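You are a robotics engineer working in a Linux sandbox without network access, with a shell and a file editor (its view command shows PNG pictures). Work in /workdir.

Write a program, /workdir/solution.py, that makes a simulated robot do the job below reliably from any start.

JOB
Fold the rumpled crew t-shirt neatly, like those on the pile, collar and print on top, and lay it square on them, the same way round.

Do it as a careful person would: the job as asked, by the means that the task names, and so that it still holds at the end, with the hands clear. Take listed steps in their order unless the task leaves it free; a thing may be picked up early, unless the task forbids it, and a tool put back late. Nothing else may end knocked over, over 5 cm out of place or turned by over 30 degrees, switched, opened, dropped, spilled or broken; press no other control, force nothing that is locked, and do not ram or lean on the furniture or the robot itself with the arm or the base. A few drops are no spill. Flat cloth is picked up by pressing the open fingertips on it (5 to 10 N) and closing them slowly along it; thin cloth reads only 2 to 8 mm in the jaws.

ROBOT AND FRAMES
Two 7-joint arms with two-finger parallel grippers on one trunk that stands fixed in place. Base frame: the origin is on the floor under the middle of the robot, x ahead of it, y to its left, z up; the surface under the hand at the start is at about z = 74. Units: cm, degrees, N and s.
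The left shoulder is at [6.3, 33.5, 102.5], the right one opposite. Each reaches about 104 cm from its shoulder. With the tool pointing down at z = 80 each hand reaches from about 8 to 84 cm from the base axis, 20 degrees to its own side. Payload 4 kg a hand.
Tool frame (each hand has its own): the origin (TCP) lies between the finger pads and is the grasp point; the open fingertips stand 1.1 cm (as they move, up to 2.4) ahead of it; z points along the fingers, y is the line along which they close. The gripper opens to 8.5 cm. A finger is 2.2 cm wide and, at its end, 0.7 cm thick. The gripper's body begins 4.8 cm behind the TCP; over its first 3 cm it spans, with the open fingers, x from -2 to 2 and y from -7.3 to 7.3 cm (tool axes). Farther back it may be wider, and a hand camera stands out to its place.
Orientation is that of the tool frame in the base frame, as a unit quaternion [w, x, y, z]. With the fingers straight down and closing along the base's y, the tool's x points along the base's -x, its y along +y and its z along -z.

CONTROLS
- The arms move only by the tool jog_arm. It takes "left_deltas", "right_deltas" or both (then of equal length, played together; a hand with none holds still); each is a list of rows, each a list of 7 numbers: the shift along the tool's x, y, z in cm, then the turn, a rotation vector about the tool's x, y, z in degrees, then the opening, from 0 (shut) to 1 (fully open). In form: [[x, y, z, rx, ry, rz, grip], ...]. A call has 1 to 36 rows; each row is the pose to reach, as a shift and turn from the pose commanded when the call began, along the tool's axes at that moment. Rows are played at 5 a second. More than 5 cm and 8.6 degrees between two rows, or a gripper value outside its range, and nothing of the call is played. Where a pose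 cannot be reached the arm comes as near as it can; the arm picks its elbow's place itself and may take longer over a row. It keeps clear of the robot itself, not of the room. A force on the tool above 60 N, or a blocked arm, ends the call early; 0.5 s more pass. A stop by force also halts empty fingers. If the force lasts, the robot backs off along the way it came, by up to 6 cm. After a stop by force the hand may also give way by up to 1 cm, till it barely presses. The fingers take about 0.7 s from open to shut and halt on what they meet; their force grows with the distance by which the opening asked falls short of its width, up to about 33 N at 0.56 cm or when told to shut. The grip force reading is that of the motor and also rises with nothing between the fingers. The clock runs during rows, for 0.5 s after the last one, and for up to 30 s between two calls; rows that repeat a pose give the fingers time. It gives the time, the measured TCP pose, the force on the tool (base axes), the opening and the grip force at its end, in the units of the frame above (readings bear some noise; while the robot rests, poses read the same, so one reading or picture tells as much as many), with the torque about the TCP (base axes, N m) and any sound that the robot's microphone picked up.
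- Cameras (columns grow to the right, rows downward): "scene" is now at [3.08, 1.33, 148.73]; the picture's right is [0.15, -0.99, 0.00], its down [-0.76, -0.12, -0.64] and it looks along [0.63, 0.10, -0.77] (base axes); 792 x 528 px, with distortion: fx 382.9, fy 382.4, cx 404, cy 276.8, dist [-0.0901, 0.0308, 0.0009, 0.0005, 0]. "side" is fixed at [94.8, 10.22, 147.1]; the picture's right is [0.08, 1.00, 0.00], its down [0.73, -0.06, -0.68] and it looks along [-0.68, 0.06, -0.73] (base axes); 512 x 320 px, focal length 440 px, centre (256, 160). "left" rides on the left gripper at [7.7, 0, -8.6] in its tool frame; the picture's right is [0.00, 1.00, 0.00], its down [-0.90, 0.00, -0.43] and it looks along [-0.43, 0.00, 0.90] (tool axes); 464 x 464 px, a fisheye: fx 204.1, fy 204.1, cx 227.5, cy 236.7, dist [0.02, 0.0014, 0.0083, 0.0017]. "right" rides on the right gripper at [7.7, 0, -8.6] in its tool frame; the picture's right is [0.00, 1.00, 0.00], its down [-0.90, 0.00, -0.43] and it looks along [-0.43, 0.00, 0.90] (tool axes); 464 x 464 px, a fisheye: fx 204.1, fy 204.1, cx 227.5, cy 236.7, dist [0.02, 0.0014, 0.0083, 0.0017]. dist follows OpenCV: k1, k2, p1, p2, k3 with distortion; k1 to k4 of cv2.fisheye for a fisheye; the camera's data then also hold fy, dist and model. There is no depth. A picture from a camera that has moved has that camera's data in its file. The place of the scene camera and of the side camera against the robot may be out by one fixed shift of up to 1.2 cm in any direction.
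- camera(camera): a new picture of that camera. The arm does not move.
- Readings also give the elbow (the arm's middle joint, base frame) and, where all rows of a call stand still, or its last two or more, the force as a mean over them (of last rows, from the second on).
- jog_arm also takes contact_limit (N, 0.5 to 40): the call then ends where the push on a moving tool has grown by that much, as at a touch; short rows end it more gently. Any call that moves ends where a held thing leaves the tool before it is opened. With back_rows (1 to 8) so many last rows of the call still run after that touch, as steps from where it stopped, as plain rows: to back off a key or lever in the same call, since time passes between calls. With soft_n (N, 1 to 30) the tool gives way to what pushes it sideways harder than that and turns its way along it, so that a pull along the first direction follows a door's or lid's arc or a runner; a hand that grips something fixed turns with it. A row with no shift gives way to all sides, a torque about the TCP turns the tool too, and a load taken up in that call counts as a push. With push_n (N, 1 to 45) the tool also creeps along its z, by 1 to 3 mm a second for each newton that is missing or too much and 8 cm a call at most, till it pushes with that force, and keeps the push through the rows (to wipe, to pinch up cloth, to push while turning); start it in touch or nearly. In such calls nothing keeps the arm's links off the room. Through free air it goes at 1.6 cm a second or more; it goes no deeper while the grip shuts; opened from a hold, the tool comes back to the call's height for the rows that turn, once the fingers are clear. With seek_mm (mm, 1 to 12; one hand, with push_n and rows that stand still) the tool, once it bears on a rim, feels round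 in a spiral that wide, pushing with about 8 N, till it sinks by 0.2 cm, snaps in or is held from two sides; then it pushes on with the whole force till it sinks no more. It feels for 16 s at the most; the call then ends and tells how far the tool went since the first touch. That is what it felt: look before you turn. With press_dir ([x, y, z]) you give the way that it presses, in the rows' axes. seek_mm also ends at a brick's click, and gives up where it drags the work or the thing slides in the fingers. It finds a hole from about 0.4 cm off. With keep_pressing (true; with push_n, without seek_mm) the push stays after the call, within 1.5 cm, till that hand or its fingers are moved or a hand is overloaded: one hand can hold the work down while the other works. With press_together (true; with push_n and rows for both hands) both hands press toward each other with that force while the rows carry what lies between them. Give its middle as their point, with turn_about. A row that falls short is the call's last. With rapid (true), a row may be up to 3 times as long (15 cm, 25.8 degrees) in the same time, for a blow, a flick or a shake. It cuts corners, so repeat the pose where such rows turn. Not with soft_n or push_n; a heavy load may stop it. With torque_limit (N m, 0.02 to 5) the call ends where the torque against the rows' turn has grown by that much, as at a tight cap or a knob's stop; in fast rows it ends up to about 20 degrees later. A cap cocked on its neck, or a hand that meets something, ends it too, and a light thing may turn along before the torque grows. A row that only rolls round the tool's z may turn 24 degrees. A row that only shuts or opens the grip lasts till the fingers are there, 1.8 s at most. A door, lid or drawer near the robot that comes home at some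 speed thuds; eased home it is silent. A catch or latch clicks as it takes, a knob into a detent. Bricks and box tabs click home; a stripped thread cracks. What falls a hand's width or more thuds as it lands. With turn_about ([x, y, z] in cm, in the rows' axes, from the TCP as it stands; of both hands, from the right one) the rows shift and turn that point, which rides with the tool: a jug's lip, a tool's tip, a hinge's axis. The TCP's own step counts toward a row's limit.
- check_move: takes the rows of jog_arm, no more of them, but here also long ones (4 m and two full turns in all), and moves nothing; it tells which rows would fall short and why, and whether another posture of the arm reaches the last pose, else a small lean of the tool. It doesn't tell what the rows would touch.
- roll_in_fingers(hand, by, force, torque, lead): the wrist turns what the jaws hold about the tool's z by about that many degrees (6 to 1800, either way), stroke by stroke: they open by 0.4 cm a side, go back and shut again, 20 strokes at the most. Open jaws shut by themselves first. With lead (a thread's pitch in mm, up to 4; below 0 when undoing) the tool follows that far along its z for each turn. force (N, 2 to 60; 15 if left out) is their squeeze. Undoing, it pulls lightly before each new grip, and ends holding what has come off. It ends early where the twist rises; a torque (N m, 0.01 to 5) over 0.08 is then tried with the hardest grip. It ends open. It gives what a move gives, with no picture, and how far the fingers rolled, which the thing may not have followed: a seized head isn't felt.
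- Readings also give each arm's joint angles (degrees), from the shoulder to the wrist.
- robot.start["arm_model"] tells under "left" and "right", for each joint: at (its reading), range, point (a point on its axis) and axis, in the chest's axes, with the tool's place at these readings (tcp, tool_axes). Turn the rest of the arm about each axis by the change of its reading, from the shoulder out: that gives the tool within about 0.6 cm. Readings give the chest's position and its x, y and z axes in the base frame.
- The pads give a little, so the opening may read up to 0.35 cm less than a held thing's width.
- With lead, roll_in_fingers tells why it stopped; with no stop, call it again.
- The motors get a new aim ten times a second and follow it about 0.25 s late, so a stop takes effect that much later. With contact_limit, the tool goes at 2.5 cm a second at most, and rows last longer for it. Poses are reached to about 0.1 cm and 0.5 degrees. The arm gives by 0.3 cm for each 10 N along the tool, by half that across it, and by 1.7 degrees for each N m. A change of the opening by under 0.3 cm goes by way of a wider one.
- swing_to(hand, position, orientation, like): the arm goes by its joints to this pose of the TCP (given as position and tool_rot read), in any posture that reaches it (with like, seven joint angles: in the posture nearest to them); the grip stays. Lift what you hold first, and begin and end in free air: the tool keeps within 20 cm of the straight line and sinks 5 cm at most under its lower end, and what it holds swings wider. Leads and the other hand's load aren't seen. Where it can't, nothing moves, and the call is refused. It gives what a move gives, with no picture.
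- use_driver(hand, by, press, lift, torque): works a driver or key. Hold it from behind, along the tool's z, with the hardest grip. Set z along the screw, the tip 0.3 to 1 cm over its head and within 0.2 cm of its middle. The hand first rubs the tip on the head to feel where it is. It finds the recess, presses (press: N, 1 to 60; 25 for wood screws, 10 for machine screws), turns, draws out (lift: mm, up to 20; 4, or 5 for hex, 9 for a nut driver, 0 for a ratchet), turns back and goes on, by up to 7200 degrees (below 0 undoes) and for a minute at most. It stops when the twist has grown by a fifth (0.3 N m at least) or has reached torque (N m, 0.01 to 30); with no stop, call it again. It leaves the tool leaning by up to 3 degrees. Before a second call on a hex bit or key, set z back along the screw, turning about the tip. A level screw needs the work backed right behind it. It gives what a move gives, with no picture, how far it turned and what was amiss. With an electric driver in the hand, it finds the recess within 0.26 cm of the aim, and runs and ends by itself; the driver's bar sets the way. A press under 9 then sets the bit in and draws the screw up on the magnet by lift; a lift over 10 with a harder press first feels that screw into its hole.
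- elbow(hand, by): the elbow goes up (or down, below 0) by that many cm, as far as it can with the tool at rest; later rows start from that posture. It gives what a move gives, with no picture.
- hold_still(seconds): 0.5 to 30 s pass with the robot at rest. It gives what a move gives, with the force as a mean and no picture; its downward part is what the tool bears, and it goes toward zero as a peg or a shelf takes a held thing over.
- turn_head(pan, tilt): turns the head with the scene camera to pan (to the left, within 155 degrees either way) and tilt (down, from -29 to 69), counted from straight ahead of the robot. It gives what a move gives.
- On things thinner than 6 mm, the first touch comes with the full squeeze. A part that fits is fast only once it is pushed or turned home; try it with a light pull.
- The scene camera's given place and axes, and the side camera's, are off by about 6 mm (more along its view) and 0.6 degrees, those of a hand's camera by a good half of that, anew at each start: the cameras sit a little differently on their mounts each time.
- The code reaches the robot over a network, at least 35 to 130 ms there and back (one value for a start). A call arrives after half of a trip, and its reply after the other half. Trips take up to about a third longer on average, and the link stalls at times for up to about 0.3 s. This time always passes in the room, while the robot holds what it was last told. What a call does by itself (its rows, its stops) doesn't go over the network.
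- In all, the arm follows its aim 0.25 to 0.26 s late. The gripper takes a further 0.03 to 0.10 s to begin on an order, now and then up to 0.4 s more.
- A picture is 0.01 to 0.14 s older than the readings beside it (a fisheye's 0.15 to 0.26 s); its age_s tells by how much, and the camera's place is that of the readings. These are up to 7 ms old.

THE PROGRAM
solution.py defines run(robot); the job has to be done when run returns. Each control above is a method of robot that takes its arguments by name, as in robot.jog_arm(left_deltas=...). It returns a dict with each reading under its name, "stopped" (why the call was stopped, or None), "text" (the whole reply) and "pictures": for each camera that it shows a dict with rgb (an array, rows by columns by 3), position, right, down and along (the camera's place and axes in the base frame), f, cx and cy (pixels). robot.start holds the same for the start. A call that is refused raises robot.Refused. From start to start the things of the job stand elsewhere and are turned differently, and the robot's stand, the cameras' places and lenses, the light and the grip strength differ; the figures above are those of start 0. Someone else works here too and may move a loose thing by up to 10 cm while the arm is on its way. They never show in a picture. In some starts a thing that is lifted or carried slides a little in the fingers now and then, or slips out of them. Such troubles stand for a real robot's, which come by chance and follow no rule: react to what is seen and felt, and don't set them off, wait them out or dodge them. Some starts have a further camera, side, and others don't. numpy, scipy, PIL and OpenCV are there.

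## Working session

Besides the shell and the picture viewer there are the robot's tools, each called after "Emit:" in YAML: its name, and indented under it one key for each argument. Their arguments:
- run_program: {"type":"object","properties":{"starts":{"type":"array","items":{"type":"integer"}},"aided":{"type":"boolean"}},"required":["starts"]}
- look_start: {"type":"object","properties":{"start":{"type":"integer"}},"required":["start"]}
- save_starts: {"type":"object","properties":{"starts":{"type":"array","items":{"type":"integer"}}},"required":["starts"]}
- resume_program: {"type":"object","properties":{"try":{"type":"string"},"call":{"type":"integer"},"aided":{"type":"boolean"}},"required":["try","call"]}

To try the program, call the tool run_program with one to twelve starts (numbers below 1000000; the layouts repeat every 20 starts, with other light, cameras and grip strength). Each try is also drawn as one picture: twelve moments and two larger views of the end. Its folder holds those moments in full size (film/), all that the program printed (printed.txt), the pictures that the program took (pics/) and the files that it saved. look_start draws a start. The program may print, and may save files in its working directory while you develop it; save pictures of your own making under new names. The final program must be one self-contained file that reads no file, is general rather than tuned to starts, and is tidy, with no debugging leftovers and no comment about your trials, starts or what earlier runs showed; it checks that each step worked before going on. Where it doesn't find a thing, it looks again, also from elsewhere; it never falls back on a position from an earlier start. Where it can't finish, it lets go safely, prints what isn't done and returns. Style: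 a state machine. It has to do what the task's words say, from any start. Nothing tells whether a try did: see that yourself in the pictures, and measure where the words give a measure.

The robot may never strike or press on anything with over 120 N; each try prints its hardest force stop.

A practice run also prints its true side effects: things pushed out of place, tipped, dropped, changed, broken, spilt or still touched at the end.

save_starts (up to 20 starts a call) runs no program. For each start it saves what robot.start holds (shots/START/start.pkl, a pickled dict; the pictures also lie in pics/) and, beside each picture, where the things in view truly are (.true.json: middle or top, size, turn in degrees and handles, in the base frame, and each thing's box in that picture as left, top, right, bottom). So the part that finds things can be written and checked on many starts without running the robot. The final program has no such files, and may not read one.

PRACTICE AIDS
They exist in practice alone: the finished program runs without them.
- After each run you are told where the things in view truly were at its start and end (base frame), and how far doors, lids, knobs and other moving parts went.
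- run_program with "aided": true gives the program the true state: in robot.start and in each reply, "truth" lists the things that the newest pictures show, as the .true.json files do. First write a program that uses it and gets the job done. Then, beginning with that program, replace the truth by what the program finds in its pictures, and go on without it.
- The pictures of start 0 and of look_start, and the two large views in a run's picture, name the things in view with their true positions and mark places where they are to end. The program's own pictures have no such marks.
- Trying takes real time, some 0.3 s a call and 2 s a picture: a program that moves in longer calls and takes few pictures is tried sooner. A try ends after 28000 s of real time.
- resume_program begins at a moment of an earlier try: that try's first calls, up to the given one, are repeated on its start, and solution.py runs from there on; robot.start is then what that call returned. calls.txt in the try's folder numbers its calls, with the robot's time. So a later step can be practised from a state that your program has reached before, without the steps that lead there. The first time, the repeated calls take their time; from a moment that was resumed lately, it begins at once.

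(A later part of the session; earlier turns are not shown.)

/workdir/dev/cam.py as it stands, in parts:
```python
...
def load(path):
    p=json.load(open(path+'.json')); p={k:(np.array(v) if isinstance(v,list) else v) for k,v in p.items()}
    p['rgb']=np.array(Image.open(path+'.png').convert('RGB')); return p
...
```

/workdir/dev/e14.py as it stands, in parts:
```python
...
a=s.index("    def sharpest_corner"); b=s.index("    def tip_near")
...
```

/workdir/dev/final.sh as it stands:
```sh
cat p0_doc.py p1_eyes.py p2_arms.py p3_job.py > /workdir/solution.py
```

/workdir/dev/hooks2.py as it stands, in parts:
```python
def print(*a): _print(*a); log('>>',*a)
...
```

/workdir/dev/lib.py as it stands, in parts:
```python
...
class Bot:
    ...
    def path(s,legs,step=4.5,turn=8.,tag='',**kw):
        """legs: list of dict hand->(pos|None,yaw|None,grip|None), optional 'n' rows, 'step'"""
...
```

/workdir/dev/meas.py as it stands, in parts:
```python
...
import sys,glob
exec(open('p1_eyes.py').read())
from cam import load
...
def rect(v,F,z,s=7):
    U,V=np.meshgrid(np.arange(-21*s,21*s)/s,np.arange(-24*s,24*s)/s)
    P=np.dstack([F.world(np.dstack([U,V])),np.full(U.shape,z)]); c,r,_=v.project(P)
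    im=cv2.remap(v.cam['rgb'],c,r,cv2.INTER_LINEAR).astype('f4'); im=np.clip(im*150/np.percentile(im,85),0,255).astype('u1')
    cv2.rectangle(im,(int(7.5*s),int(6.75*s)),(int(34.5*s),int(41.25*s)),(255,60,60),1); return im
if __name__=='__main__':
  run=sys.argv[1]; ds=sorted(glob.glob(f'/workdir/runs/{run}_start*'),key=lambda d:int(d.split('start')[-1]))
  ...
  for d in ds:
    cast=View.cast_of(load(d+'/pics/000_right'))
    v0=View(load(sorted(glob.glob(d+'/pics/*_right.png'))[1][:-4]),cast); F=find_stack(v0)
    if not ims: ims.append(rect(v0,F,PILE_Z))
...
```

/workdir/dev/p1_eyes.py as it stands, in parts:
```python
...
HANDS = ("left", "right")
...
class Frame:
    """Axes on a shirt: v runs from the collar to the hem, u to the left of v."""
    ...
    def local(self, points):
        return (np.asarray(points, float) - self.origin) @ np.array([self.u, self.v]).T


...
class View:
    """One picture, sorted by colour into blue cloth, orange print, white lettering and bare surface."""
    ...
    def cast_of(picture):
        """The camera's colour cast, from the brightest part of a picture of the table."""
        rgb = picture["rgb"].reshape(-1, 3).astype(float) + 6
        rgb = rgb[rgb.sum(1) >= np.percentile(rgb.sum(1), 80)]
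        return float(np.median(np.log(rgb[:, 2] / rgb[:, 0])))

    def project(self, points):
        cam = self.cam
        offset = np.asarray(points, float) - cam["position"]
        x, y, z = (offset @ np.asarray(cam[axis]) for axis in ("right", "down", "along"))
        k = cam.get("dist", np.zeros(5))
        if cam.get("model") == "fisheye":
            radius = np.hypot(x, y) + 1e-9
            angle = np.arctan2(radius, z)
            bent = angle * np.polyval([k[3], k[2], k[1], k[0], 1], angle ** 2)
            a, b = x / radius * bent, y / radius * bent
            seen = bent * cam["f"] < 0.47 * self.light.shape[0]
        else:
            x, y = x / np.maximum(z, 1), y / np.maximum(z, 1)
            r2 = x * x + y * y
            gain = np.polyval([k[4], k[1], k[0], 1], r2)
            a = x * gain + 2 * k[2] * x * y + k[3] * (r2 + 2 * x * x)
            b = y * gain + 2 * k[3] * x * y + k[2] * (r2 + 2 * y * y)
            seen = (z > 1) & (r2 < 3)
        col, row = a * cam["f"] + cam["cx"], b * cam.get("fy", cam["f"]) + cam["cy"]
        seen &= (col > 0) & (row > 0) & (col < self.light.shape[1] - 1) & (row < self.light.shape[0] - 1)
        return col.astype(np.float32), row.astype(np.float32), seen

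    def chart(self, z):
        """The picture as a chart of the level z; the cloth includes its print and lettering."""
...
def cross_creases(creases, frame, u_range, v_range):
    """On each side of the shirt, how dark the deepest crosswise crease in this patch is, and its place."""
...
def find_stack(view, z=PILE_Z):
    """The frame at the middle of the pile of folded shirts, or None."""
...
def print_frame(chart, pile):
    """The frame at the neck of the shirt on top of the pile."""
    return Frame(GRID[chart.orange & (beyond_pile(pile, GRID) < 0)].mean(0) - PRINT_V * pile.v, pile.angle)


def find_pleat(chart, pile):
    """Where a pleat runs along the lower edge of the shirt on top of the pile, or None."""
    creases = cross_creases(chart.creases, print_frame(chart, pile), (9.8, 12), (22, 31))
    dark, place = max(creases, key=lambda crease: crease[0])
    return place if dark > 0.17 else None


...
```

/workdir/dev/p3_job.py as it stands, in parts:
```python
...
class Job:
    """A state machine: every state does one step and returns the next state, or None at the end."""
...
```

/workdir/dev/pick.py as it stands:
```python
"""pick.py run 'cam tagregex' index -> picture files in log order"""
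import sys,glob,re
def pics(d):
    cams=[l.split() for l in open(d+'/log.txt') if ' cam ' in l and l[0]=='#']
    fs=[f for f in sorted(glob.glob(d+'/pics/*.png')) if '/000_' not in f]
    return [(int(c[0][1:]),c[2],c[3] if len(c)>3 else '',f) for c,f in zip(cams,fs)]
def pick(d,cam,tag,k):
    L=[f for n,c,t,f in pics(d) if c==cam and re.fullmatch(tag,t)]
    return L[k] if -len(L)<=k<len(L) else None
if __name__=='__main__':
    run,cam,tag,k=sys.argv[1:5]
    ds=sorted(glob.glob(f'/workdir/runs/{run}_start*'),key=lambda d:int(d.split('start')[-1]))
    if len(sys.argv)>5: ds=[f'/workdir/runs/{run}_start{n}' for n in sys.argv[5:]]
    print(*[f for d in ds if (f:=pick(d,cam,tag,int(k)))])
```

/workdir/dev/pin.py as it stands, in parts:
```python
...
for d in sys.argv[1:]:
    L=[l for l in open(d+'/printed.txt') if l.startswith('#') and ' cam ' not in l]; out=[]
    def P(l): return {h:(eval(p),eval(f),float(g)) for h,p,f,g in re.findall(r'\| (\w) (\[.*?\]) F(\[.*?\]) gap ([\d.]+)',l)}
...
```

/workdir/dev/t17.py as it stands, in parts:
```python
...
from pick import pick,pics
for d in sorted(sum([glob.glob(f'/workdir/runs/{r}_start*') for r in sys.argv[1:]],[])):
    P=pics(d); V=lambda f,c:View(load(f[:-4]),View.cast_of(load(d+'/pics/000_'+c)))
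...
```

Emit:
run_program:
  starts: [70120,71241,72363,73484,74606,75727,76849,77970,79092,80213,81335,82458]

```text
start 70120: the program ran to its end; ended at 184 s after 96 calls; force stops 0; side effects: none; picture: runs/021_start70120/film.png
truly, at the start (base frame, cm): blue crew t-shirt middle [57.7, 14.7, 78.4], its own corners (two of the hem, then the upper outer ends) [[48.3, 13.9, 74.4], [58.7, 16.6, 74.2], [49.6, 2.2, 75.2], [50.8, 20.7, 74.1]], the middle of its top edge [68.6, 11.6, 74.5], 12% lying open; folded crew t-shirt middle [54.3, -33.7, 77.7], turned -79.0 degrees; folded crew t-shirt middle [54.5, -32.5, 75.7], turned -82.0 degrees; shirt board middle [54.1, -33.5, 74.4], turned -81.0 degrees
truly, at the end (base frame, cm): blue crew t-shirt middle [53.4, -33.7, 79.9], its own corners (two of the hem, then the upper outer ends) [[67.7, -25.8, 78.9], [66.4, -35.9, 78.9], [57.6, -29.7, 79.3], [57.8, -34.3, 81.0]], the middle of its top edge [70.4, -30.7, 78.9], 29% lying open; folded crew t-shirt middle [54.3, -33.7, 77.7], turned -79.0 degrees; folded crew t-shirt middle [54.5, -32.5, 75.7], turned -82.0 degrees
get ready
survey
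take corner
spread
survey
fold in half
survey
fold sides onto pile
pat flat
inspect
done: the shirt is folded and lies square on the pile

start 71241: the program ran to its end; ended at 165 s after 93 calls; force stops 0; side effects: none; picture: runs/021_start71241/film.png
truly, at the start (base frame, cm): blue crew t-shirt middle [59.3, 10.2, 78.4], its own corners (two of the hem, then the upper outer ends) [[68.7, 11.0, 74.4], [58.3, 8.4, 74.2], [67.4, 22.8, 75.2], [66.2, 4.3, 74.1]], the middle of its top edge [48.4, 13.4, 74.5], 12% lying open; folded crew t-shirt middle [56.0, -34.1, 77.7], turned -94.0 degrees; folded crew t-shirt middle [56.5, -34.2, 75.7], turned -96.0 degrees; shirt board middle [55.9, -33.8, 74.4], turned -95.0 degrees
truly, at the end (base frame, cm): blue crew t-shirt middle [55.4, -34.3, 79.9], its own corners (two of the hem, then the upper outer ends) [[71.7, -29.5, 78.9], [69.1, -42.7, 78.8], [62.0, -32.8, 78.8], [59.3, -37.2, 79.8]], the middle of its top edge [72.0, -34.8, 79.2], 29% lying open; folded crew t-shirt middle [56.0, -34.1, 77.7], turned -94.0 degrees; folded crew t-shirt middle [56.5, -34.2, 75.7], turned -96.0 degrees
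get ready
survey
take corner
spread
survey
fold in half
survey
fold sides onto pile
pat flat
inspect
done: the shirt is folded and lies square on the pile

start 72363: the program ran to its end; ended at 186 s after 97 calls; force stops 0; side effects: none; picture: runs/021_start72363/film.png
truly, at the start (base frame, cm): blue crew t-shirt middle [57.7, 14.7, 78.4], its own corners (two of the hem, then the upper outer ends) [[48.3, 13.9, 74.4], [58.7, 16.6, 74.2], [49.6, 2.2, 75.2], [50.8, 20.7, 74.1]], the middle of its top edge [68.6, 11.6, 74.5], 12% lying open
truly, at the end (base frame, cm): blue crew t-shirt middle [55.7, -32.4, 79.8], its own corners (two of the hem, then the upper outer ends) [[72.1, -29.7, 78.9], [69.8, -43.4, 78.9], [59.2, -31.1, 78.8], [60.2, -35.3, 79.7]], the middle of its top edge [71.6, -34.9, 79.5], 29% lying open; folded crew t-shirt middle [56.4, -33.1, 77.7], turned -96.0 degrees; folded crew t-shirt middle [56.9, -33.3, 75.7], turned -99.0 degrees
get ready
survey
take corner
spread
survey
fold in half
survey
fold sides onto pile
pat flat
inspect
done: the shirt is folded and lies square on the pile

start 73484: the program ran to its end; ended at 173 s after 93 calls; force stops 0; side effects: none; picture: runs/021_start73484/film.png
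truly, at the start (base frame, cm): blue crew t-shirt middle [59.3, 10.2, 78.4], its own corners (two of the hem, then the upper outer ends) [[68.7, 11.1, 74.4], [58.3, 8.4, 74.2], [67.4, 22.8, 75.2], [66.2, 4.3, 74.1]], the middle of its top edge [48.4, 13.4, 74.5], 12% lying open; folded crew t-shirt middle [55.9, -33.7, 77.7], turned -100.0 degrees; folded crew t-shirt middle [56.3, -33.4, 75.7], turned -103.0 degrees; shirt board middle [55.8, -33.5, 74.4], turned -102.0 degrees
truly, at the end (base frame, cm): blue crew t-shirt middle [54.8, -33.6, 79.8], its own corners (two of the hem, then the upper outer ends) [[71.1, -31.0, 78.9], [67.0, -40.1, 78.9], [58.3, -31.6, 79.3], [58.3, -35.8, 79.9]], the middle of its top edge [71.6, -37.3, 78.9], 30% lying open; folded crew t-shirt middle [55.9, -33.7, 77.7], turned -100.0 degrees; folded crew t-shirt middle [56.3, -33.4, 75.7], turned -103.0 degrees
get ready
survey
take corner
spread
survey
fold in half
survey
fold sides onto pile
pat flat
inspect
done: the shirt is folded and lies square on the pile

start 74606: the program ran to its end; ended at 180 s after 95 calls; force stops 0; side effects: none; picture: runs/021_start74606/film.png
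truly, at the start (base frame, cm): blue crew t-shirt middle [59.3, 10.2, 78.4], its own corners (two of the hem, then the upper outer ends) [[68.7, 11.0, 74.4], [58.3, 8.4, 74.2], [67.4, 22.8, 75.2], [66.2, 4.3, 74.1]], the middle of its top edge [48.4, 13.4, 74.5], 12% lying open; folded crew t-shirt middle [55.5, -32.3, 77.7], turned -87.0 degrees; folded crew t-shirt middle [55.9, -31.6, 75.7], turned -90.0 degrees; shirt board middle [55.4, -32.0, 74.4], turned -89.0 degrees
truly, at the end (base frame, cm): blue crew t-shirt middle [54.6, -31.9, 79.9], its own corners (two of the hem, then the upper outer ends) [[70.3, -23.8, 79.2], [68.8, -38.3, 78.9], [59.4, -30.0, 78.9], [58.9, -33.6, 80.6]], the middle of its top edge [70.8, -31.1, 79.2], 29% lying open; folded crew t-shirt middle [55.5, -32.3, 77.7], turned -87.0 degrees; folded crew t-shirt middle [55.9, -31.6, 75.7], turned -90.0 degrees
get ready
survey
take corner
spread
survey
fold in half
survey
fold sides onto pile
pat flat
inspect
done: the shirt is folded and lies square on the pile

start 75727: the program ran to its end; ended at 184 s after 91 calls; force stops 0; side effects: none; picture: runs/021_start75727/film.png
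truly, at the start (base frame, cm): blue crew t-shirt middle [57.7, 14.7, 78.4], its own corners (two of the hem, then the upper outer ends) [[48.3, 13.9, 74.4], [58.7, 16.6, 74.2], [49.6, 2.2, 75.2], [50.8, 20.7, 74.1]], the middle of its top edge [68.6, 11.6, 74.5], 12% lying open
truly, at the end (base frame, cm): blue crew t-shirt middle [52.7, -31.4, 79.8], its own corners (two of the hem, then the upper outer ends) [[68.2, -27.6, 78.9], [63.0, -35.1, 78.8], [57.9, -29.7, 78.8], [59.2, -34.1, 80.6]], the middle of its top edge [70.6, -33.2, 78.9], 30% lying open; folded crew t-shirt middle [54.4, -31.7, 77.7], turned -94.0 degrees; folded crew t-shirt middle [54.9, -31.9, 75.7], turned -97.0 degrees
get ready
survey
take corner
spread
survey
fold in half
survey
fold sides onto pile
pat flat
inspect
done: the shirt is folded and lies square on the pile

start 76849: the program ran to its end; ended at 175 s after 91 calls; force stops 0; side effects: none; picture: runs/021_start76849/film.png
truly, at the start (base frame, cm): blue crew t-shirt middle [59.3, 10.2, 78.4], its own corners (two of the hem, then the upper outer ends) [[68.7, 11.0, 74.4], [58.3, 8.4, 74.2], [67.4, 22.8, 75.2], [66.2, 4.3, 74.1]], the middle of its top edge [48.4, 13.4, 74.5], 12% lying open; folded crew t-shirt middle [53.7, -34.4, 77.7], turned -92.0 degrees; folded crew t-shirt middle [54.2, -34.3, 75.7], turned -94.0 degrees; shirt board middle [53.5, -34.1, 74.4], turned -93.0 degrees
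truly, at the end (base frame, cm): blue crew t-shirt middle [53.0, -34.1, 79.8], its own corners (two of the hem, then the upper outer ends) [[68.9, -30.7, 78.9], [66.4, -41.3, 78.9], [58.1, -31.5, 78.8], [58.3, -37.7, 79.5]], the middle of its top edge [70.1, -35.4, 78.9], 29% lying open; folded crew t-shirt middle [53.7, -34.4, 77.7], turned -92.0 degrees; folded crew t-shirt middle [54.2, -34.3, 75.7], turned -94.0 degrees
get ready
survey
take corner
spread
survey
fold in half
survey
fold sides onto pile
pat flat
inspect
done: the shirt is folded and lies square on the pile

start 77970: the program ran to its end; ended at 167 s after 91 calls; force stops 0; side effects: none; picture: runs/021_start77970/film.png
truly, at the start (base frame, cm): blue crew t-shirt middle [59.3, 10.2, 78.4], its own corners (two of the hem, then the upper outer ends) [[68.7, 11.0, 74.4], [58.3, 8.4, 74.2], [67.4, 22.8, 75.2], [66.2, 4.3, 74.1]], the middle of its top edge [48.4, 13.4, 74.5], 12% lying open
truly, at the end (base frame, cm): blue crew t-shirt middle [52.5, -38.3, 79.8], its own corners (two of the hem, then the upper outer ends) [[69.6, -32.3, 78.9], [67.0, -45.7, 78.9], [55.1, -36.2, 78.8], [56.2, -39.1, 79.4]], the middle of its top edge [68.6, -41.9, 79.4], 30% lying open; folded crew t-shirt middle [53.2, -38.9, 77.7], turned -95.0 degrees; folded crew t-shirt middle [53.7, -39.1, 75.7], turned -98.0 degrees
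get ready
survey
take corner
spread
survey
fold in half
survey
fold sides onto pile
pat flat
inspect
done: the shirt is folded and lies square on the pile

start 79092: the program ran to its end; ended at 180 s after 94 calls; force stops 0; side effects: none; picture: runs/021_start79092/film.png
truly, at the start (base frame, cm): blue crew t-shirt middle [57.7, 14.8, 78.4], its own corners (two of the hem, then the upper outer ends) [[48.3, 13.9, 74.4], [58.7, 16.6, 74.2], [49.6, 2.2, 75.2], [50.8, 20.7, 74.1]], the middle of its top edge [68.6, 11.6, 74.5], 12% lying open; folded crew t-shirt middle [53.1, -29.1, 77.7], turned -82.0 degrees; folded crew t-shirt middle [53.3, -27.9, 75.7], turned -85.0 degrees; shirt board middle [52.9, -28.8, 74.4], turned -84.0 degrees
truly, at the end (base frame, cm): blue crew t-shirt middle [51.9, -28.7, 79.8], its own corners (two of the hem, then the upper outer ends) [[66.8, -21.5, 78.9], [67.0, -33.5, 78.9], [55.0, -25.4, 78.8], [56.8, -30.0, 80.1]], the middle of its top edge [67.2, -27.7, 79.4], 29% lying open; folded crew t-shirt middle [53.1, -29.1, 77.7], turned -82.0 degrees
get ready
survey
take corner
spread
survey
fold in half
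survey
fold sides onto pile
pat flat
inspect
done: the shirt is folded and lies square on the pile

start 80213: the program ran to its end; ended at 184 s after 96 calls; force stops 0; side effects: none; picture: runs/021_start80213/film.png
truly, at the start (base frame, cm): blue crew t-shirt middle [57.7, 14.7, 78.4], its own corners (two of the hem, then the upper outer ends) [[48.3, 13.9, 74.4], [58.7, 16.6, 74.2], [49.6, 2.2, 75.2], [50.8, 20.7, 74.1]], the middle of its top edge [68.6, 11.6, 74.5], 12% lying open; folded crew t-shirt middle [53.9, -36.2, 77.7], turned -92.0 degrees
truly, at the end (base frame, cm): blue crew t-shirt middle [52.9, -36.8, 79.8], its own corners (two of the hem, then the upper outer ends) [[68.1, -30.7, 78.9], [65.3, -42.1, 79.0], [55.8, -34.9, 78.8], [59.1, -39.2, 79.2]], the middle of its top edge [70.7, -38.2, 78.9], 30% lying open; folded crew t-shirt middle [53.9, -36.2, 77.7], turned -92.0 degrees; folded crew t-shirt middle [54.4, -36.2, 75.7], turned -95.0 degrees
get ready
survey
take corner
spread
survey
fold in half
survey
fold sides onto pile
pat flat
inspect
done: the shirt is folded and lies square on the pile

start 81335: the program ran to its end; ended at 176 s after 93 calls; force stops 0; side effects: none; picture: runs/021_start81335/film.png
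truly, at the start (base frame, cm): blue crew t-shirt middle [59.3, 10.2, 78.4], its own corners (two of the hem, then the upper outer ends) [[68.7, 11.0, 74.4], [58.3, 8.4, 74.2], [67.4, 22.8, 75.2], [66.2, 4.3, 74.1]], the middle of its top edge [48.4, 13.4, 74.5], 12% lying open; folded crew t-shirt middle [55.7, -38.5, 77.7], turned -88.0 degrees; folded crew t-shirt middle [56.2, -38.0, 75.7], turned -91.0 degrees; shirt board middle [55.5, -38.3, 74.4], turned -90.0 degrees
truly, at the end (base frame, cm): blue crew t-shirt middle [54.8, -37.9, 79.9], its own corners (two of the hem, then the upper outer ends) [[71.5, -30.9, 79.9], [69.0, -42.5, 78.9], [58.8, -36.1, 78.8], [60.0, -39.2, 80.1]], the middle of its top edge [70.8, -39.4, 79.3], 28% lying open; folded crew t-shirt middle [55.7, -38.5, 77.7], turned -88.0 degrees; folded crew t-shirt middle [56.2, -38.0, 75.7], turned -91.0 degrees
get ready
survey
take corner
spread
survey
fold in half
survey
fold sides onto pile
pat flat
inspect
done: the shirt is folded and lies square on the pile

start 82458: the program ran to its end; ended at 183 s after 95 calls; force stops 0; side effects: none; picture: runs/021_start82458/film.png
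truly, at the start (base frame, cm): blue crew t-shirt middle [57.7, 14.7, 78.4], its own corners (two of the hem, then the upper outer ends) [[48.3, 13.9, 74.4], [58.7, 16.6, 74.2], [49.6, 2.2, 75.2], [50.8, 20.7, 74.1]], the middle of its top edge [68.6, 11.6, 74.5], 12% lying open
truly, at the end (base frame, cm): blue crew t-shirt middle [55.3, -35.2, 79.9], its own corners (two of the hem, then the upper outer ends) [[69.3, -27.8, 78.9], [70.2, -41.0, 78.8], [60.1, -32.9, 78.8], [59.9, -37.4, 80.0]], the middle of its top edge [72.8, -34.4, 78.8], 30% lying open; folded crew t-shirt middle [54.8, -35.6, 77.7], turned -84.0 degrees; folded crew t-shirt middle [55.1, -34.6, 75.7], turned -86.0 degrees
get ready
survey
take corner
spread
survey
fold in half
survey
fold sides onto pile
pat flat
inspect
done: the shirt is folded and lies square on the pile
```

```bash
cd /workdir/dev; python3 meas.py 021; cmp /workdir/solution.py final_v20.py && cmp /workdir/solution.py /workdir/runs/021_start70120/solution.py && echo "same file as tried"
```

```text
70120 u [-14.6  14.2] v [-15.9  17. ] box [-15.1 -17.1] [15.8 17.4] print [-0.9  0.1] 51 area 943
71241 u [-13.7  14.3] v [-15.2  16.3] box [-14.7 -16.7] [14.7 16.7] print [0.1 0.9] 48 area 879
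72363 u [-15.   14.8] v [-15.8  16.6] box [-15.5 -16.8] [15.2 17. ] print [-0.4  0.5] 51 area 972
73484 u [-14.6  14.9] v [-16.5  16.5] box [-15.1 -17.8] [15.2 16.8] print [-0.6  0.1] 55 area 978
74606 u [-14.7  14.7] v [-15.1  16.5] box [-15.1 -16.2] [16.2 16.9] print [-0.6 -0. ] 48 area 930
75727 u [-14.5  14.6] v [-16.1  17.4] box [-15.  -17.5] [15.2 17.8] print [-0.4  0.6] 48 area 960
76849 u [-14.3  14.1] v [-16.4  16.4] box [-14.8 -18. ] [14.6 16.9] print [-0.5 -0.1] 49 area 935
77970 u [-15.   14.7] v [-15.7  16.7] box [-15.5 -16.9] [15.3 17. ] print [-0.6  1.1] 47 area 951
79092 u [-15.1  14.7] v [-15.4  16.8] box [-15.6 -16.9] [15.2 17.2] print [-0.3  0.7] 47 area 967
80213 u [-14.2  15.2] v [-16.8  16.5] box [-14.6 -17.9] [16.8 17. ] print [-0.2 -0.1] 48 area 974
81335 u [-14.7  14.1] v [-15.8  16.5] box [-15.4 -16.6] [14.5 16.9] print [0.2 0.2] 48 area 938
82458 u [-14.6  14.3] v [-17.5  16.6] box [-15.1 -18.8] [14.7 17. ] print [-0.2 -0.7] 54 area 985
same file as tried
```

View /tmp/a.png

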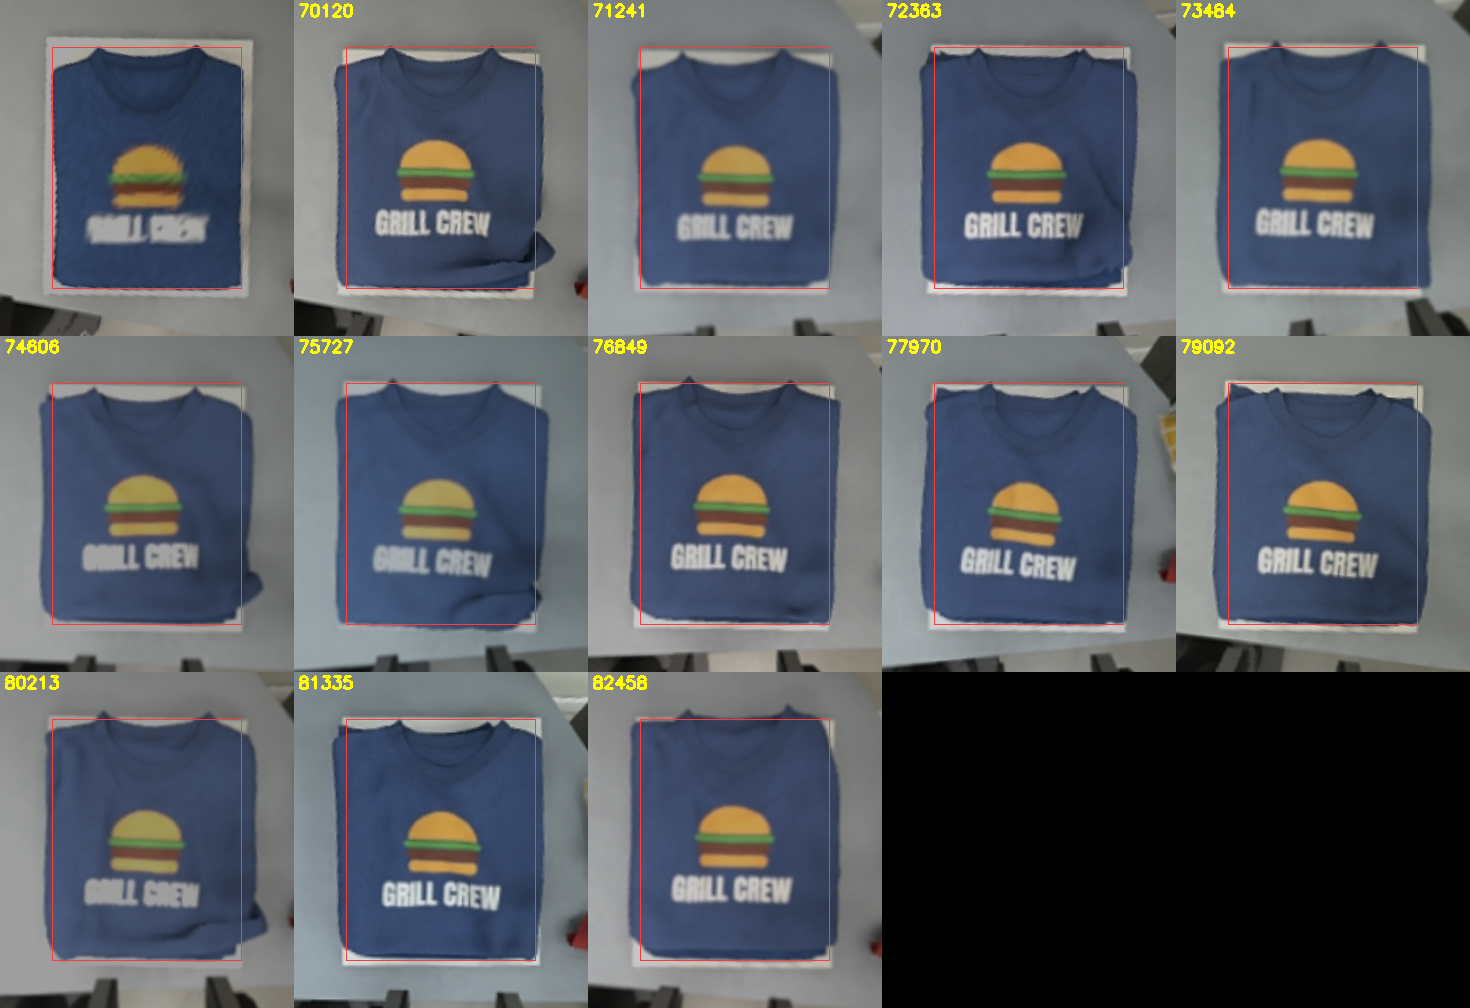

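```bash
cd /workdir/dev; cat > t24.py <<'E'
"""pleat scores of every inspection picture"""
import sys,glob,os
exec(open('p1_eyes.py').read())
from cam import load
from meas import rect
from PIL import Image
def one(d):
    if 'inspect' not in open(d+'/printed.txt').read(): return []
    cast=View.cast_of(load(d+'/pics/000_right')); R=sorted(glob.glob(d+'/pics/*_right.png'))
    F=find_stack(View(load(R[1][:-4]),cast)); out=[]
    for f in R[-2:]:
        c=load(f[:-4])
        if np.linalg.norm(np.array(c['position'][:2])-F.origin)>5 or c['position'][2]<125: continue
        v=View(c,cast); ch=v.chart(81.); pf=print_frame(ch,F); sc=[]
        for ur,vr in (((9.8,12),(22,31)),((9.8,12),(22,32.5)),((6,11),(29.5,33))):
            dk,pl=max(cross_creases(ch.creases,pf,ur,vr),key=lambda c:c[0]); sc+=[dk,*pf.local(pl)]
        out.append((d.split('/')[-1].replace('start','')+'#'+os.path.basename(f)[:3],sc,rect(v,F,81.)))
    return out
if __name__=='__main__':
    from multiprocessing import Pool
    A=sum(Pool(4).map(one,[d for r in sys.argv[1:] for d in glob.glob(f'/workdir/runs/{r}_start*')]),[])
    A.sort(key=lambda a:-a[1][0]); ims=[]
    for n,sc,im in A[:22]: print(f'{n:16s}',' | '.join(f'{sc[i]:.3f} {sc[i+1]:5.1f} {sc[i+2]:4.1f}' for i in(0,3,6)))
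    print(len(A))
    for n,sc,im in A[:15]: cv2.putText(im,f'{n} {sc[0]:.2f}',(4,16),0,.55,(255,255,0),2); ims.append(im)
    Image.fromarray(np.vstack([np.hstack(ims[i:i+5]) for i in range(0,15,5)])).save('/tmp/a.png')
E
python3 t24.py 013 017 018 019 020 021; tail -12 /workdir/runs/021_start70120/calls.txt | cut -c1-150
```

```text
013_708#121      0.389  10.8 28.2 | 0.389  10.8 28.2 | 0.157   8.4 29.5
017_3165#118     0.305  10.8 30.5 | 0.305  10.8 30.5 | 0.356   8.4 30.5
021_80213#117    0.139  10.8 30.3 | 0.139  10.8 30.3 | 0.231   8.4 30.5
017_4287#116     0.100  10.8 26.5 | 0.100  10.8 26.5 | 0.026  -8.4 31.0
018_52250#115    0.097  10.8 22.8 | 0.097  10.8 22.8 | 0.019   8.4 32.8
021_72363#118    0.092  10.8 22.0 | 0.116  10.8 31.5 | 0.098   8.4 29.5
019_13#301       0.088  10.8 22.5 | 0.088  10.8 22.5 | 0.024   8.4 32.7
021_76849#112    0.088  10.8 27.8 | 0.088  10.8 27.8 | 0.036   8.4 32.8
018_50003#118    0.084  10.8 27.8 | 0.093  10.8 32.3 | 0.100   8.4 32.5
021_75727#112    0.082  10.8 30.5 | 0.082  10.8 30.5 | 0.114   8.4 30.8
019_3#195        0.077  10.8 23.5 | 0.088  10.8 32.2 | 0.138   8.4 29.5
021_79092#116    0.074  10.8 22.0 | 0.074  10.8 22.0 | 0.064   8.4 32.8
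021_70120#119    0.065  10.8 30.8 | 0.276  10.8 31.8 | 0.332   8.4 31.7
013_1073#117     0.065  10.8 22.0 | 0.163 -10.8 32.2 | 0.146  -8.4 32.2
017_9799#119     0.062  10.8 22.0 | 0.062  10.8 22.0 | 0.054   8.4 29.5
018_58981#113    0.058  10.8 25.5 | 0.058  10.8 25.5 | 0.053   8.4 30.0
013_1215#117     0.058  10.8 27.0 | 0.058  10.8 27.0 | 0.031   8.4 29.5
019_0#318        0.056  10.8 28.3 | 0.056  10.8 28.3 | 0.028  -8.4 30.5
017_8677#113     0.055  10.8 24.5 | 0.061  10.8 24.5 | 0.067   8.4 32.2
013_200#119      0.053 -10.8 28.0 | 0.057 -10.8 28.0 | 0.076  -8.4 31.5
018_62359#116    0.053  10.8 23.5 | 0.058  10.8 23.5 | 0.069   8.4 29.5
020_10#167       0.053 -10.8 26.2 | 0.072  10.8 32.3 | 0.149  -8.4 32.7
60
85 169.5 s jog_arm
86 170.7 s jog_arm
87 171.8 s jog_arm
88 172.9 s jog_arm
89 175.2 s jog_arm
90 177.2 s jog_arm
91 178.3 s jog_arm
92 179.5 s jog_arm
93 180.5 s jog_arm
94 182.8 s jog_arm
95 182.9 s camera
96 184.2 s jog_arm
```

View /tmp/a.png

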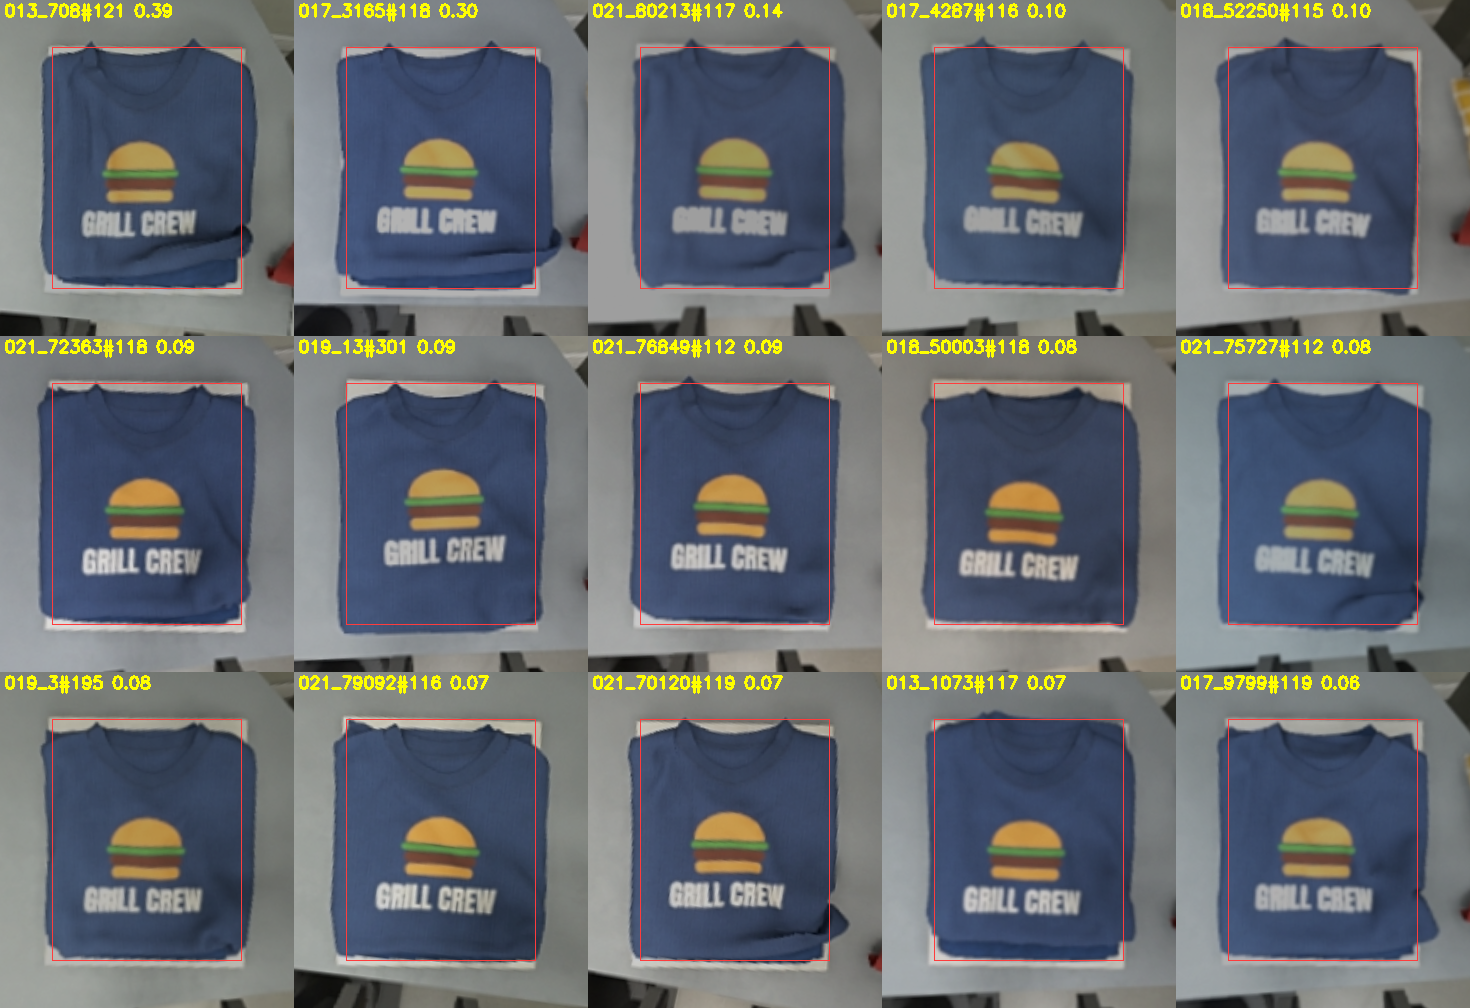

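```bash
cd /workdir/dev; cp p1_eyes.py p1_eyes_v20.py; cp p3_job.py p3_job_v20.py; cat mkres.py; python3 - <<'E'
s=open('p1_eyes.py').read()
a="""    creases = cross_creases(chart.creases, print_frame(chart, pile), (9.8, 12), (22, 31))
"""
b="""    frame = print_frame(chart, pile)
    beside_letters, below_letters = ((9.8, 12), (22, 31)), ((7, 11.5), (29.7, 32.2))
    creases = cross_creases(chart.creases, frame, *beside_letters) + cross_creases(chart.creases, frame, *below_letters)
"""
assert s.count(a)==1
open('p1_eyes.py','w').write(s.replace(a,b))
E
sed -e 's/((6,11),(29.5,33))/((7,11.5),(29.7,32.2))/; s/-a\[1\]\[0\]/-max(a[1][0],a[1][6])/; s/A\[:22\]/A[:12]/' t24.py > t25.py; python3 t25.py 013 016 017 018 019 020 021; tail -4 /workdir/runs/021_start80213/calls.txt; grep -n "def run" -A14 devhooks.py | head -40
```

```text
import glob
exec(open('p1_eyes.py').read())
from cam import load
K={}
for d,t in (('013_start708',190),('010_start20',0)):
    d='/workdir/runs/'+d; cast={c:View.cast_of(load(d+'/pics/000_'+c)) for c in ('scene','left','right')}
    R=sorted(glob.glob(d+'/pics/*_right.png')); F=find_stack(View(load(R[-3][:-4]),cast['right']))or find_stack(View(load(R[1][:-4]),cast['right']))
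    K[t]=(cast,F.origin.tolist(),F.angle)
src=''.join(open(f).read() for f in ('p1_eyes.py','p2_arms.py','p3_job.py','devhooks.py','hooks2.py'))+f'''
K={K!r}
def run(robot):
    cast,o,a=K[190 if 191<robot.start['clock']<193 else 0]
    robot.start.setdefault('pictures',{{}})
    J=Job(Logged(robot)); J.cast=cast; J.pile=Frame(o,a); J.on_pile=True; J.spreads=99
    J.arms.gap=dict.fromkeys(HANDS,3.0)
    J.get_ready=J.inspect
    try: J.run()
    except Exception: log(traceback.format_exc()); _print('crash')
'''
open('/workdir/solution.py','w').write(src); print(K)
013_708#121      0.389  10.8 28.2 | 0.389  10.8 28.2 | 0.109   9.1 32.2
017_3165#118     0.305  10.8 30.5 | 0.305  10.8 30.5 | 0.337   9.1 30.4
021_70120#119    0.065  10.8 30.8 | 0.276  10.8 31.8 | 0.313   9.1 31.7
016_22#252       0.054  10.8 27.3 | 0.205  10.8 31.5 | 0.207   9.1 31.5
021_80213#117    0.139  10.8 30.3 | 0.139  10.8 30.3 | 0.193   9.1 30.4
016_23#215       0.066  10.8 30.2 | 0.066  10.8 30.2 | 0.159   9.1 30.2
013_1073#117     0.065  10.8 22.0 | 0.163 -10.8 32.2 | 0.148  -9.1 32.2
019_3#195        0.077  10.8 23.5 | 0.088  10.8 32.2 | 0.128   9.1 29.7
016_0#259        0.059  10.8 30.8 | 0.083  10.8 31.5 | 0.117   9.1 32.2
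017_4287#116     0.100  10.8 26.5 | 0.100  10.8 26.5 | 0.022  -9.1 30.7
021_75727#112    0.082  10.8 30.5 | 0.082  10.8 30.5 | 0.097   9.1 30.7
018_52250#115    0.097  10.8 22.8 | 0.097  10.8 22.8 | 0.020  -9.1 30.9
69
93 180.1 s jog_arm
94 182.5 s jog_arm
95 182.6 s camera
96 184.3 s jog_arm
```

```bash
cd /workdir/dev; cat > mkres2.py <<'E'
import glob
exec(open('p1_eyes.py').read())
from cam import load
K=[]
for d in ('021_start70120','021_start80213'):
    d='/workdir/runs/'+d; cast={c:View.cast_of(load(d+'/pics/000_'+c)) for c in ('scene','left','right')}
    R=sorted(glob.glob(d+'/pics/*_right.png')); F=find_stack(View(load(R[1][:-4]),cast['right']))
    K.append((cast,F.origin.tolist(),F.angle))
src=''.join(open(f).read() for f in ('p1_eyes.py','p2_arms.py','p3_job.py'))+f'''
K={K!r}
def run(robot):
    cast,o,a=min(K,key=lambda k:abs(k[1][1]-robot.start['right_position'][1]))
    robot.start.setdefault('pictures',{{}})
    J=Job(robot); J.cast=cast; J.pile=Frame(o,a); J.on_pile=True; J.spreads=99
    J.arms.gap=dict.fromkeys(HANDS,3.0)
    J.get_ready=J.inspect
    J.run()
'''
open('/workdir/solution.py','w').write(src); print(K)
E
python3 mkres2.py; python3 -m py_compile /workdir/solution.py
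```

```text
[({'scene': -0.06609011182899005, 'left': 0.028170876966696224, 'right': -0.020202707317519466}, [54.493003845214844, -33.64899444580078], 190.30484676361084), ({'scene': -0.06669137449867228, 'left': 0.0038535693159899723, 'right': 0.003976148379639417}, [54.711647033691406, -36.570098876953125], 178.28164672851562)]
```

Emit:
resume_program:
  try: "021_start70120"
  call: 94

```text
start 70120: the program ran to its end; ended at 227 s after 34 calls; force stops 0; side effects: none; picture: runs/022_start70120/film.png
truly, at the start (base frame, cm): blue crew t-shirt middle [57.7, 14.7, 78.4], its own corners (two of the hem, then the upper outer ends) [[48.3, 13.9, 74.4], [58.7, 16.6, 74.2], [49.6, 2.2, 75.2], [50.8, 20.7, 74.1]], the middle of its top edge [68.6, 11.6, 74.5], 12% lying open; folded crew t-shirt middle [54.3, -33.7, 77.7], turned -79.0 degrees; folded crew t-shirt middle [54.5, -32.5, 75.7], turned -82.0 degrees; shirt board middle [54.1, -33.5, 74.4], turned -81.0 degrees
truly, at the end (base frame, cm): blue crew t-shirt middle [53.4, -33.8, 79.9], its own corners (two of the hem, then the upper outer ends) [[67.6, -25.8, 78.9], [66.4, -35.9, 78.9], [57.5, -29.7, 79.3], [57.8, -34.3, 81.0]], the middle of its top edge [70.4, -30.7, 78.9], 30% lying open; folded crew t-shirt middle [54.3, -33.7, 77.7], turned -79.0 degrees; folded crew t-shirt middle [54.5, -32.5, 75.7], turned -82.0 degrees
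inspect
stroke out pleat
pat flat
inspect
done: the shirt is folded and lies square on the pile
```

Emit:
resume_program:
  try: "021_start80213"
  call: 94

```text
start 80213: the program ran to its end; ended at 229 s after 34 calls; force stops 0; side effects: none; picture: runs/023_start80213/film.png
truly, at the start (base frame, cm): blue crew t-shirt middle [57.7, 14.7, 78.4], its own corners (two of the hem, then the upper outer ends) [[48.3, 13.9, 74.4], [58.7, 16.6, 74.2], [49.6, 2.2, 75.2], [50.8, 20.7, 74.1]], the middle of its top edge [68.6, 11.6, 74.5], 12% lying open; folded crew t-shirt middle [53.9, -36.2, 77.7], turned -92.0 degrees
truly, at the end (base frame, cm): blue crew t-shirt middle [52.8, -36.8, 79.8], its own corners (two of the hem, then the upper outer ends) [[68.1, -30.8, 78.9], [65.3, -42.1, 78.9], [55.8, -34.9, 78.8], [59.1, -39.3, 79.2]], the middle of its top edge [70.6, -38.3, 78.9], 30% lying open; folded crew t-shirt middle [53.9, -36.2, 77.7], turned -92.0 degrees; folded crew t-shirt middle [54.4, -36.2, 75.7], turned -95.0 degrees
inspect
stroke out pleat
pat flat
inspect
done: the shirt is folded and lies square on the pile
```

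```bash
cd /workdir/dev; sh final.sh; cp /workdir/solution.py final_v24.py; diff final_v20.py final_v24.py; python3 -m py_compile /workdir/solution.py; cat > t26.py <<'E'
import glob
exec(open('p1_eyes.py').read())
from cam import load
from meas import rect
from PIL import Image
ims=[]
for old,new in (('021_start70120','022_start70120'),('021_start80213','023_start80213')):
    old,new='/workdir/runs/'+old,'/workdir/runs/'+new
    cast=View.cast_of(load(old+'/pics/000_right')); R=sorted(glob.glob(old+'/pics/*_right.png')); F=find_stack(View(load(R[1][:-4]),cast))
    for f in (R[-1],sorted(glob.glob(new+'/pics/*_right.png'))[-1]): ims.append(rect(View(load(f[:-4]),cast),F,81.))
Image.fromarray(np.hstack(ims)).save('/tmp/a.png')
E
python3 t26.py
```

```text
302c302,304
<     creases = cross_creases(chart.creases, print_frame(chart, pile), (9.8, 12), (22, 31))
---
>     frame = print_frame(chart, pile)
>     beside_letters, below_letters = ((9.8, 12), (22, 31)), ((7, 11.5), (29.7, 32.2))
>     creases = cross_creases(chart.creases, frame, *beside_letters) + cross_creases(chart.creases, frame, *below_letters)
```

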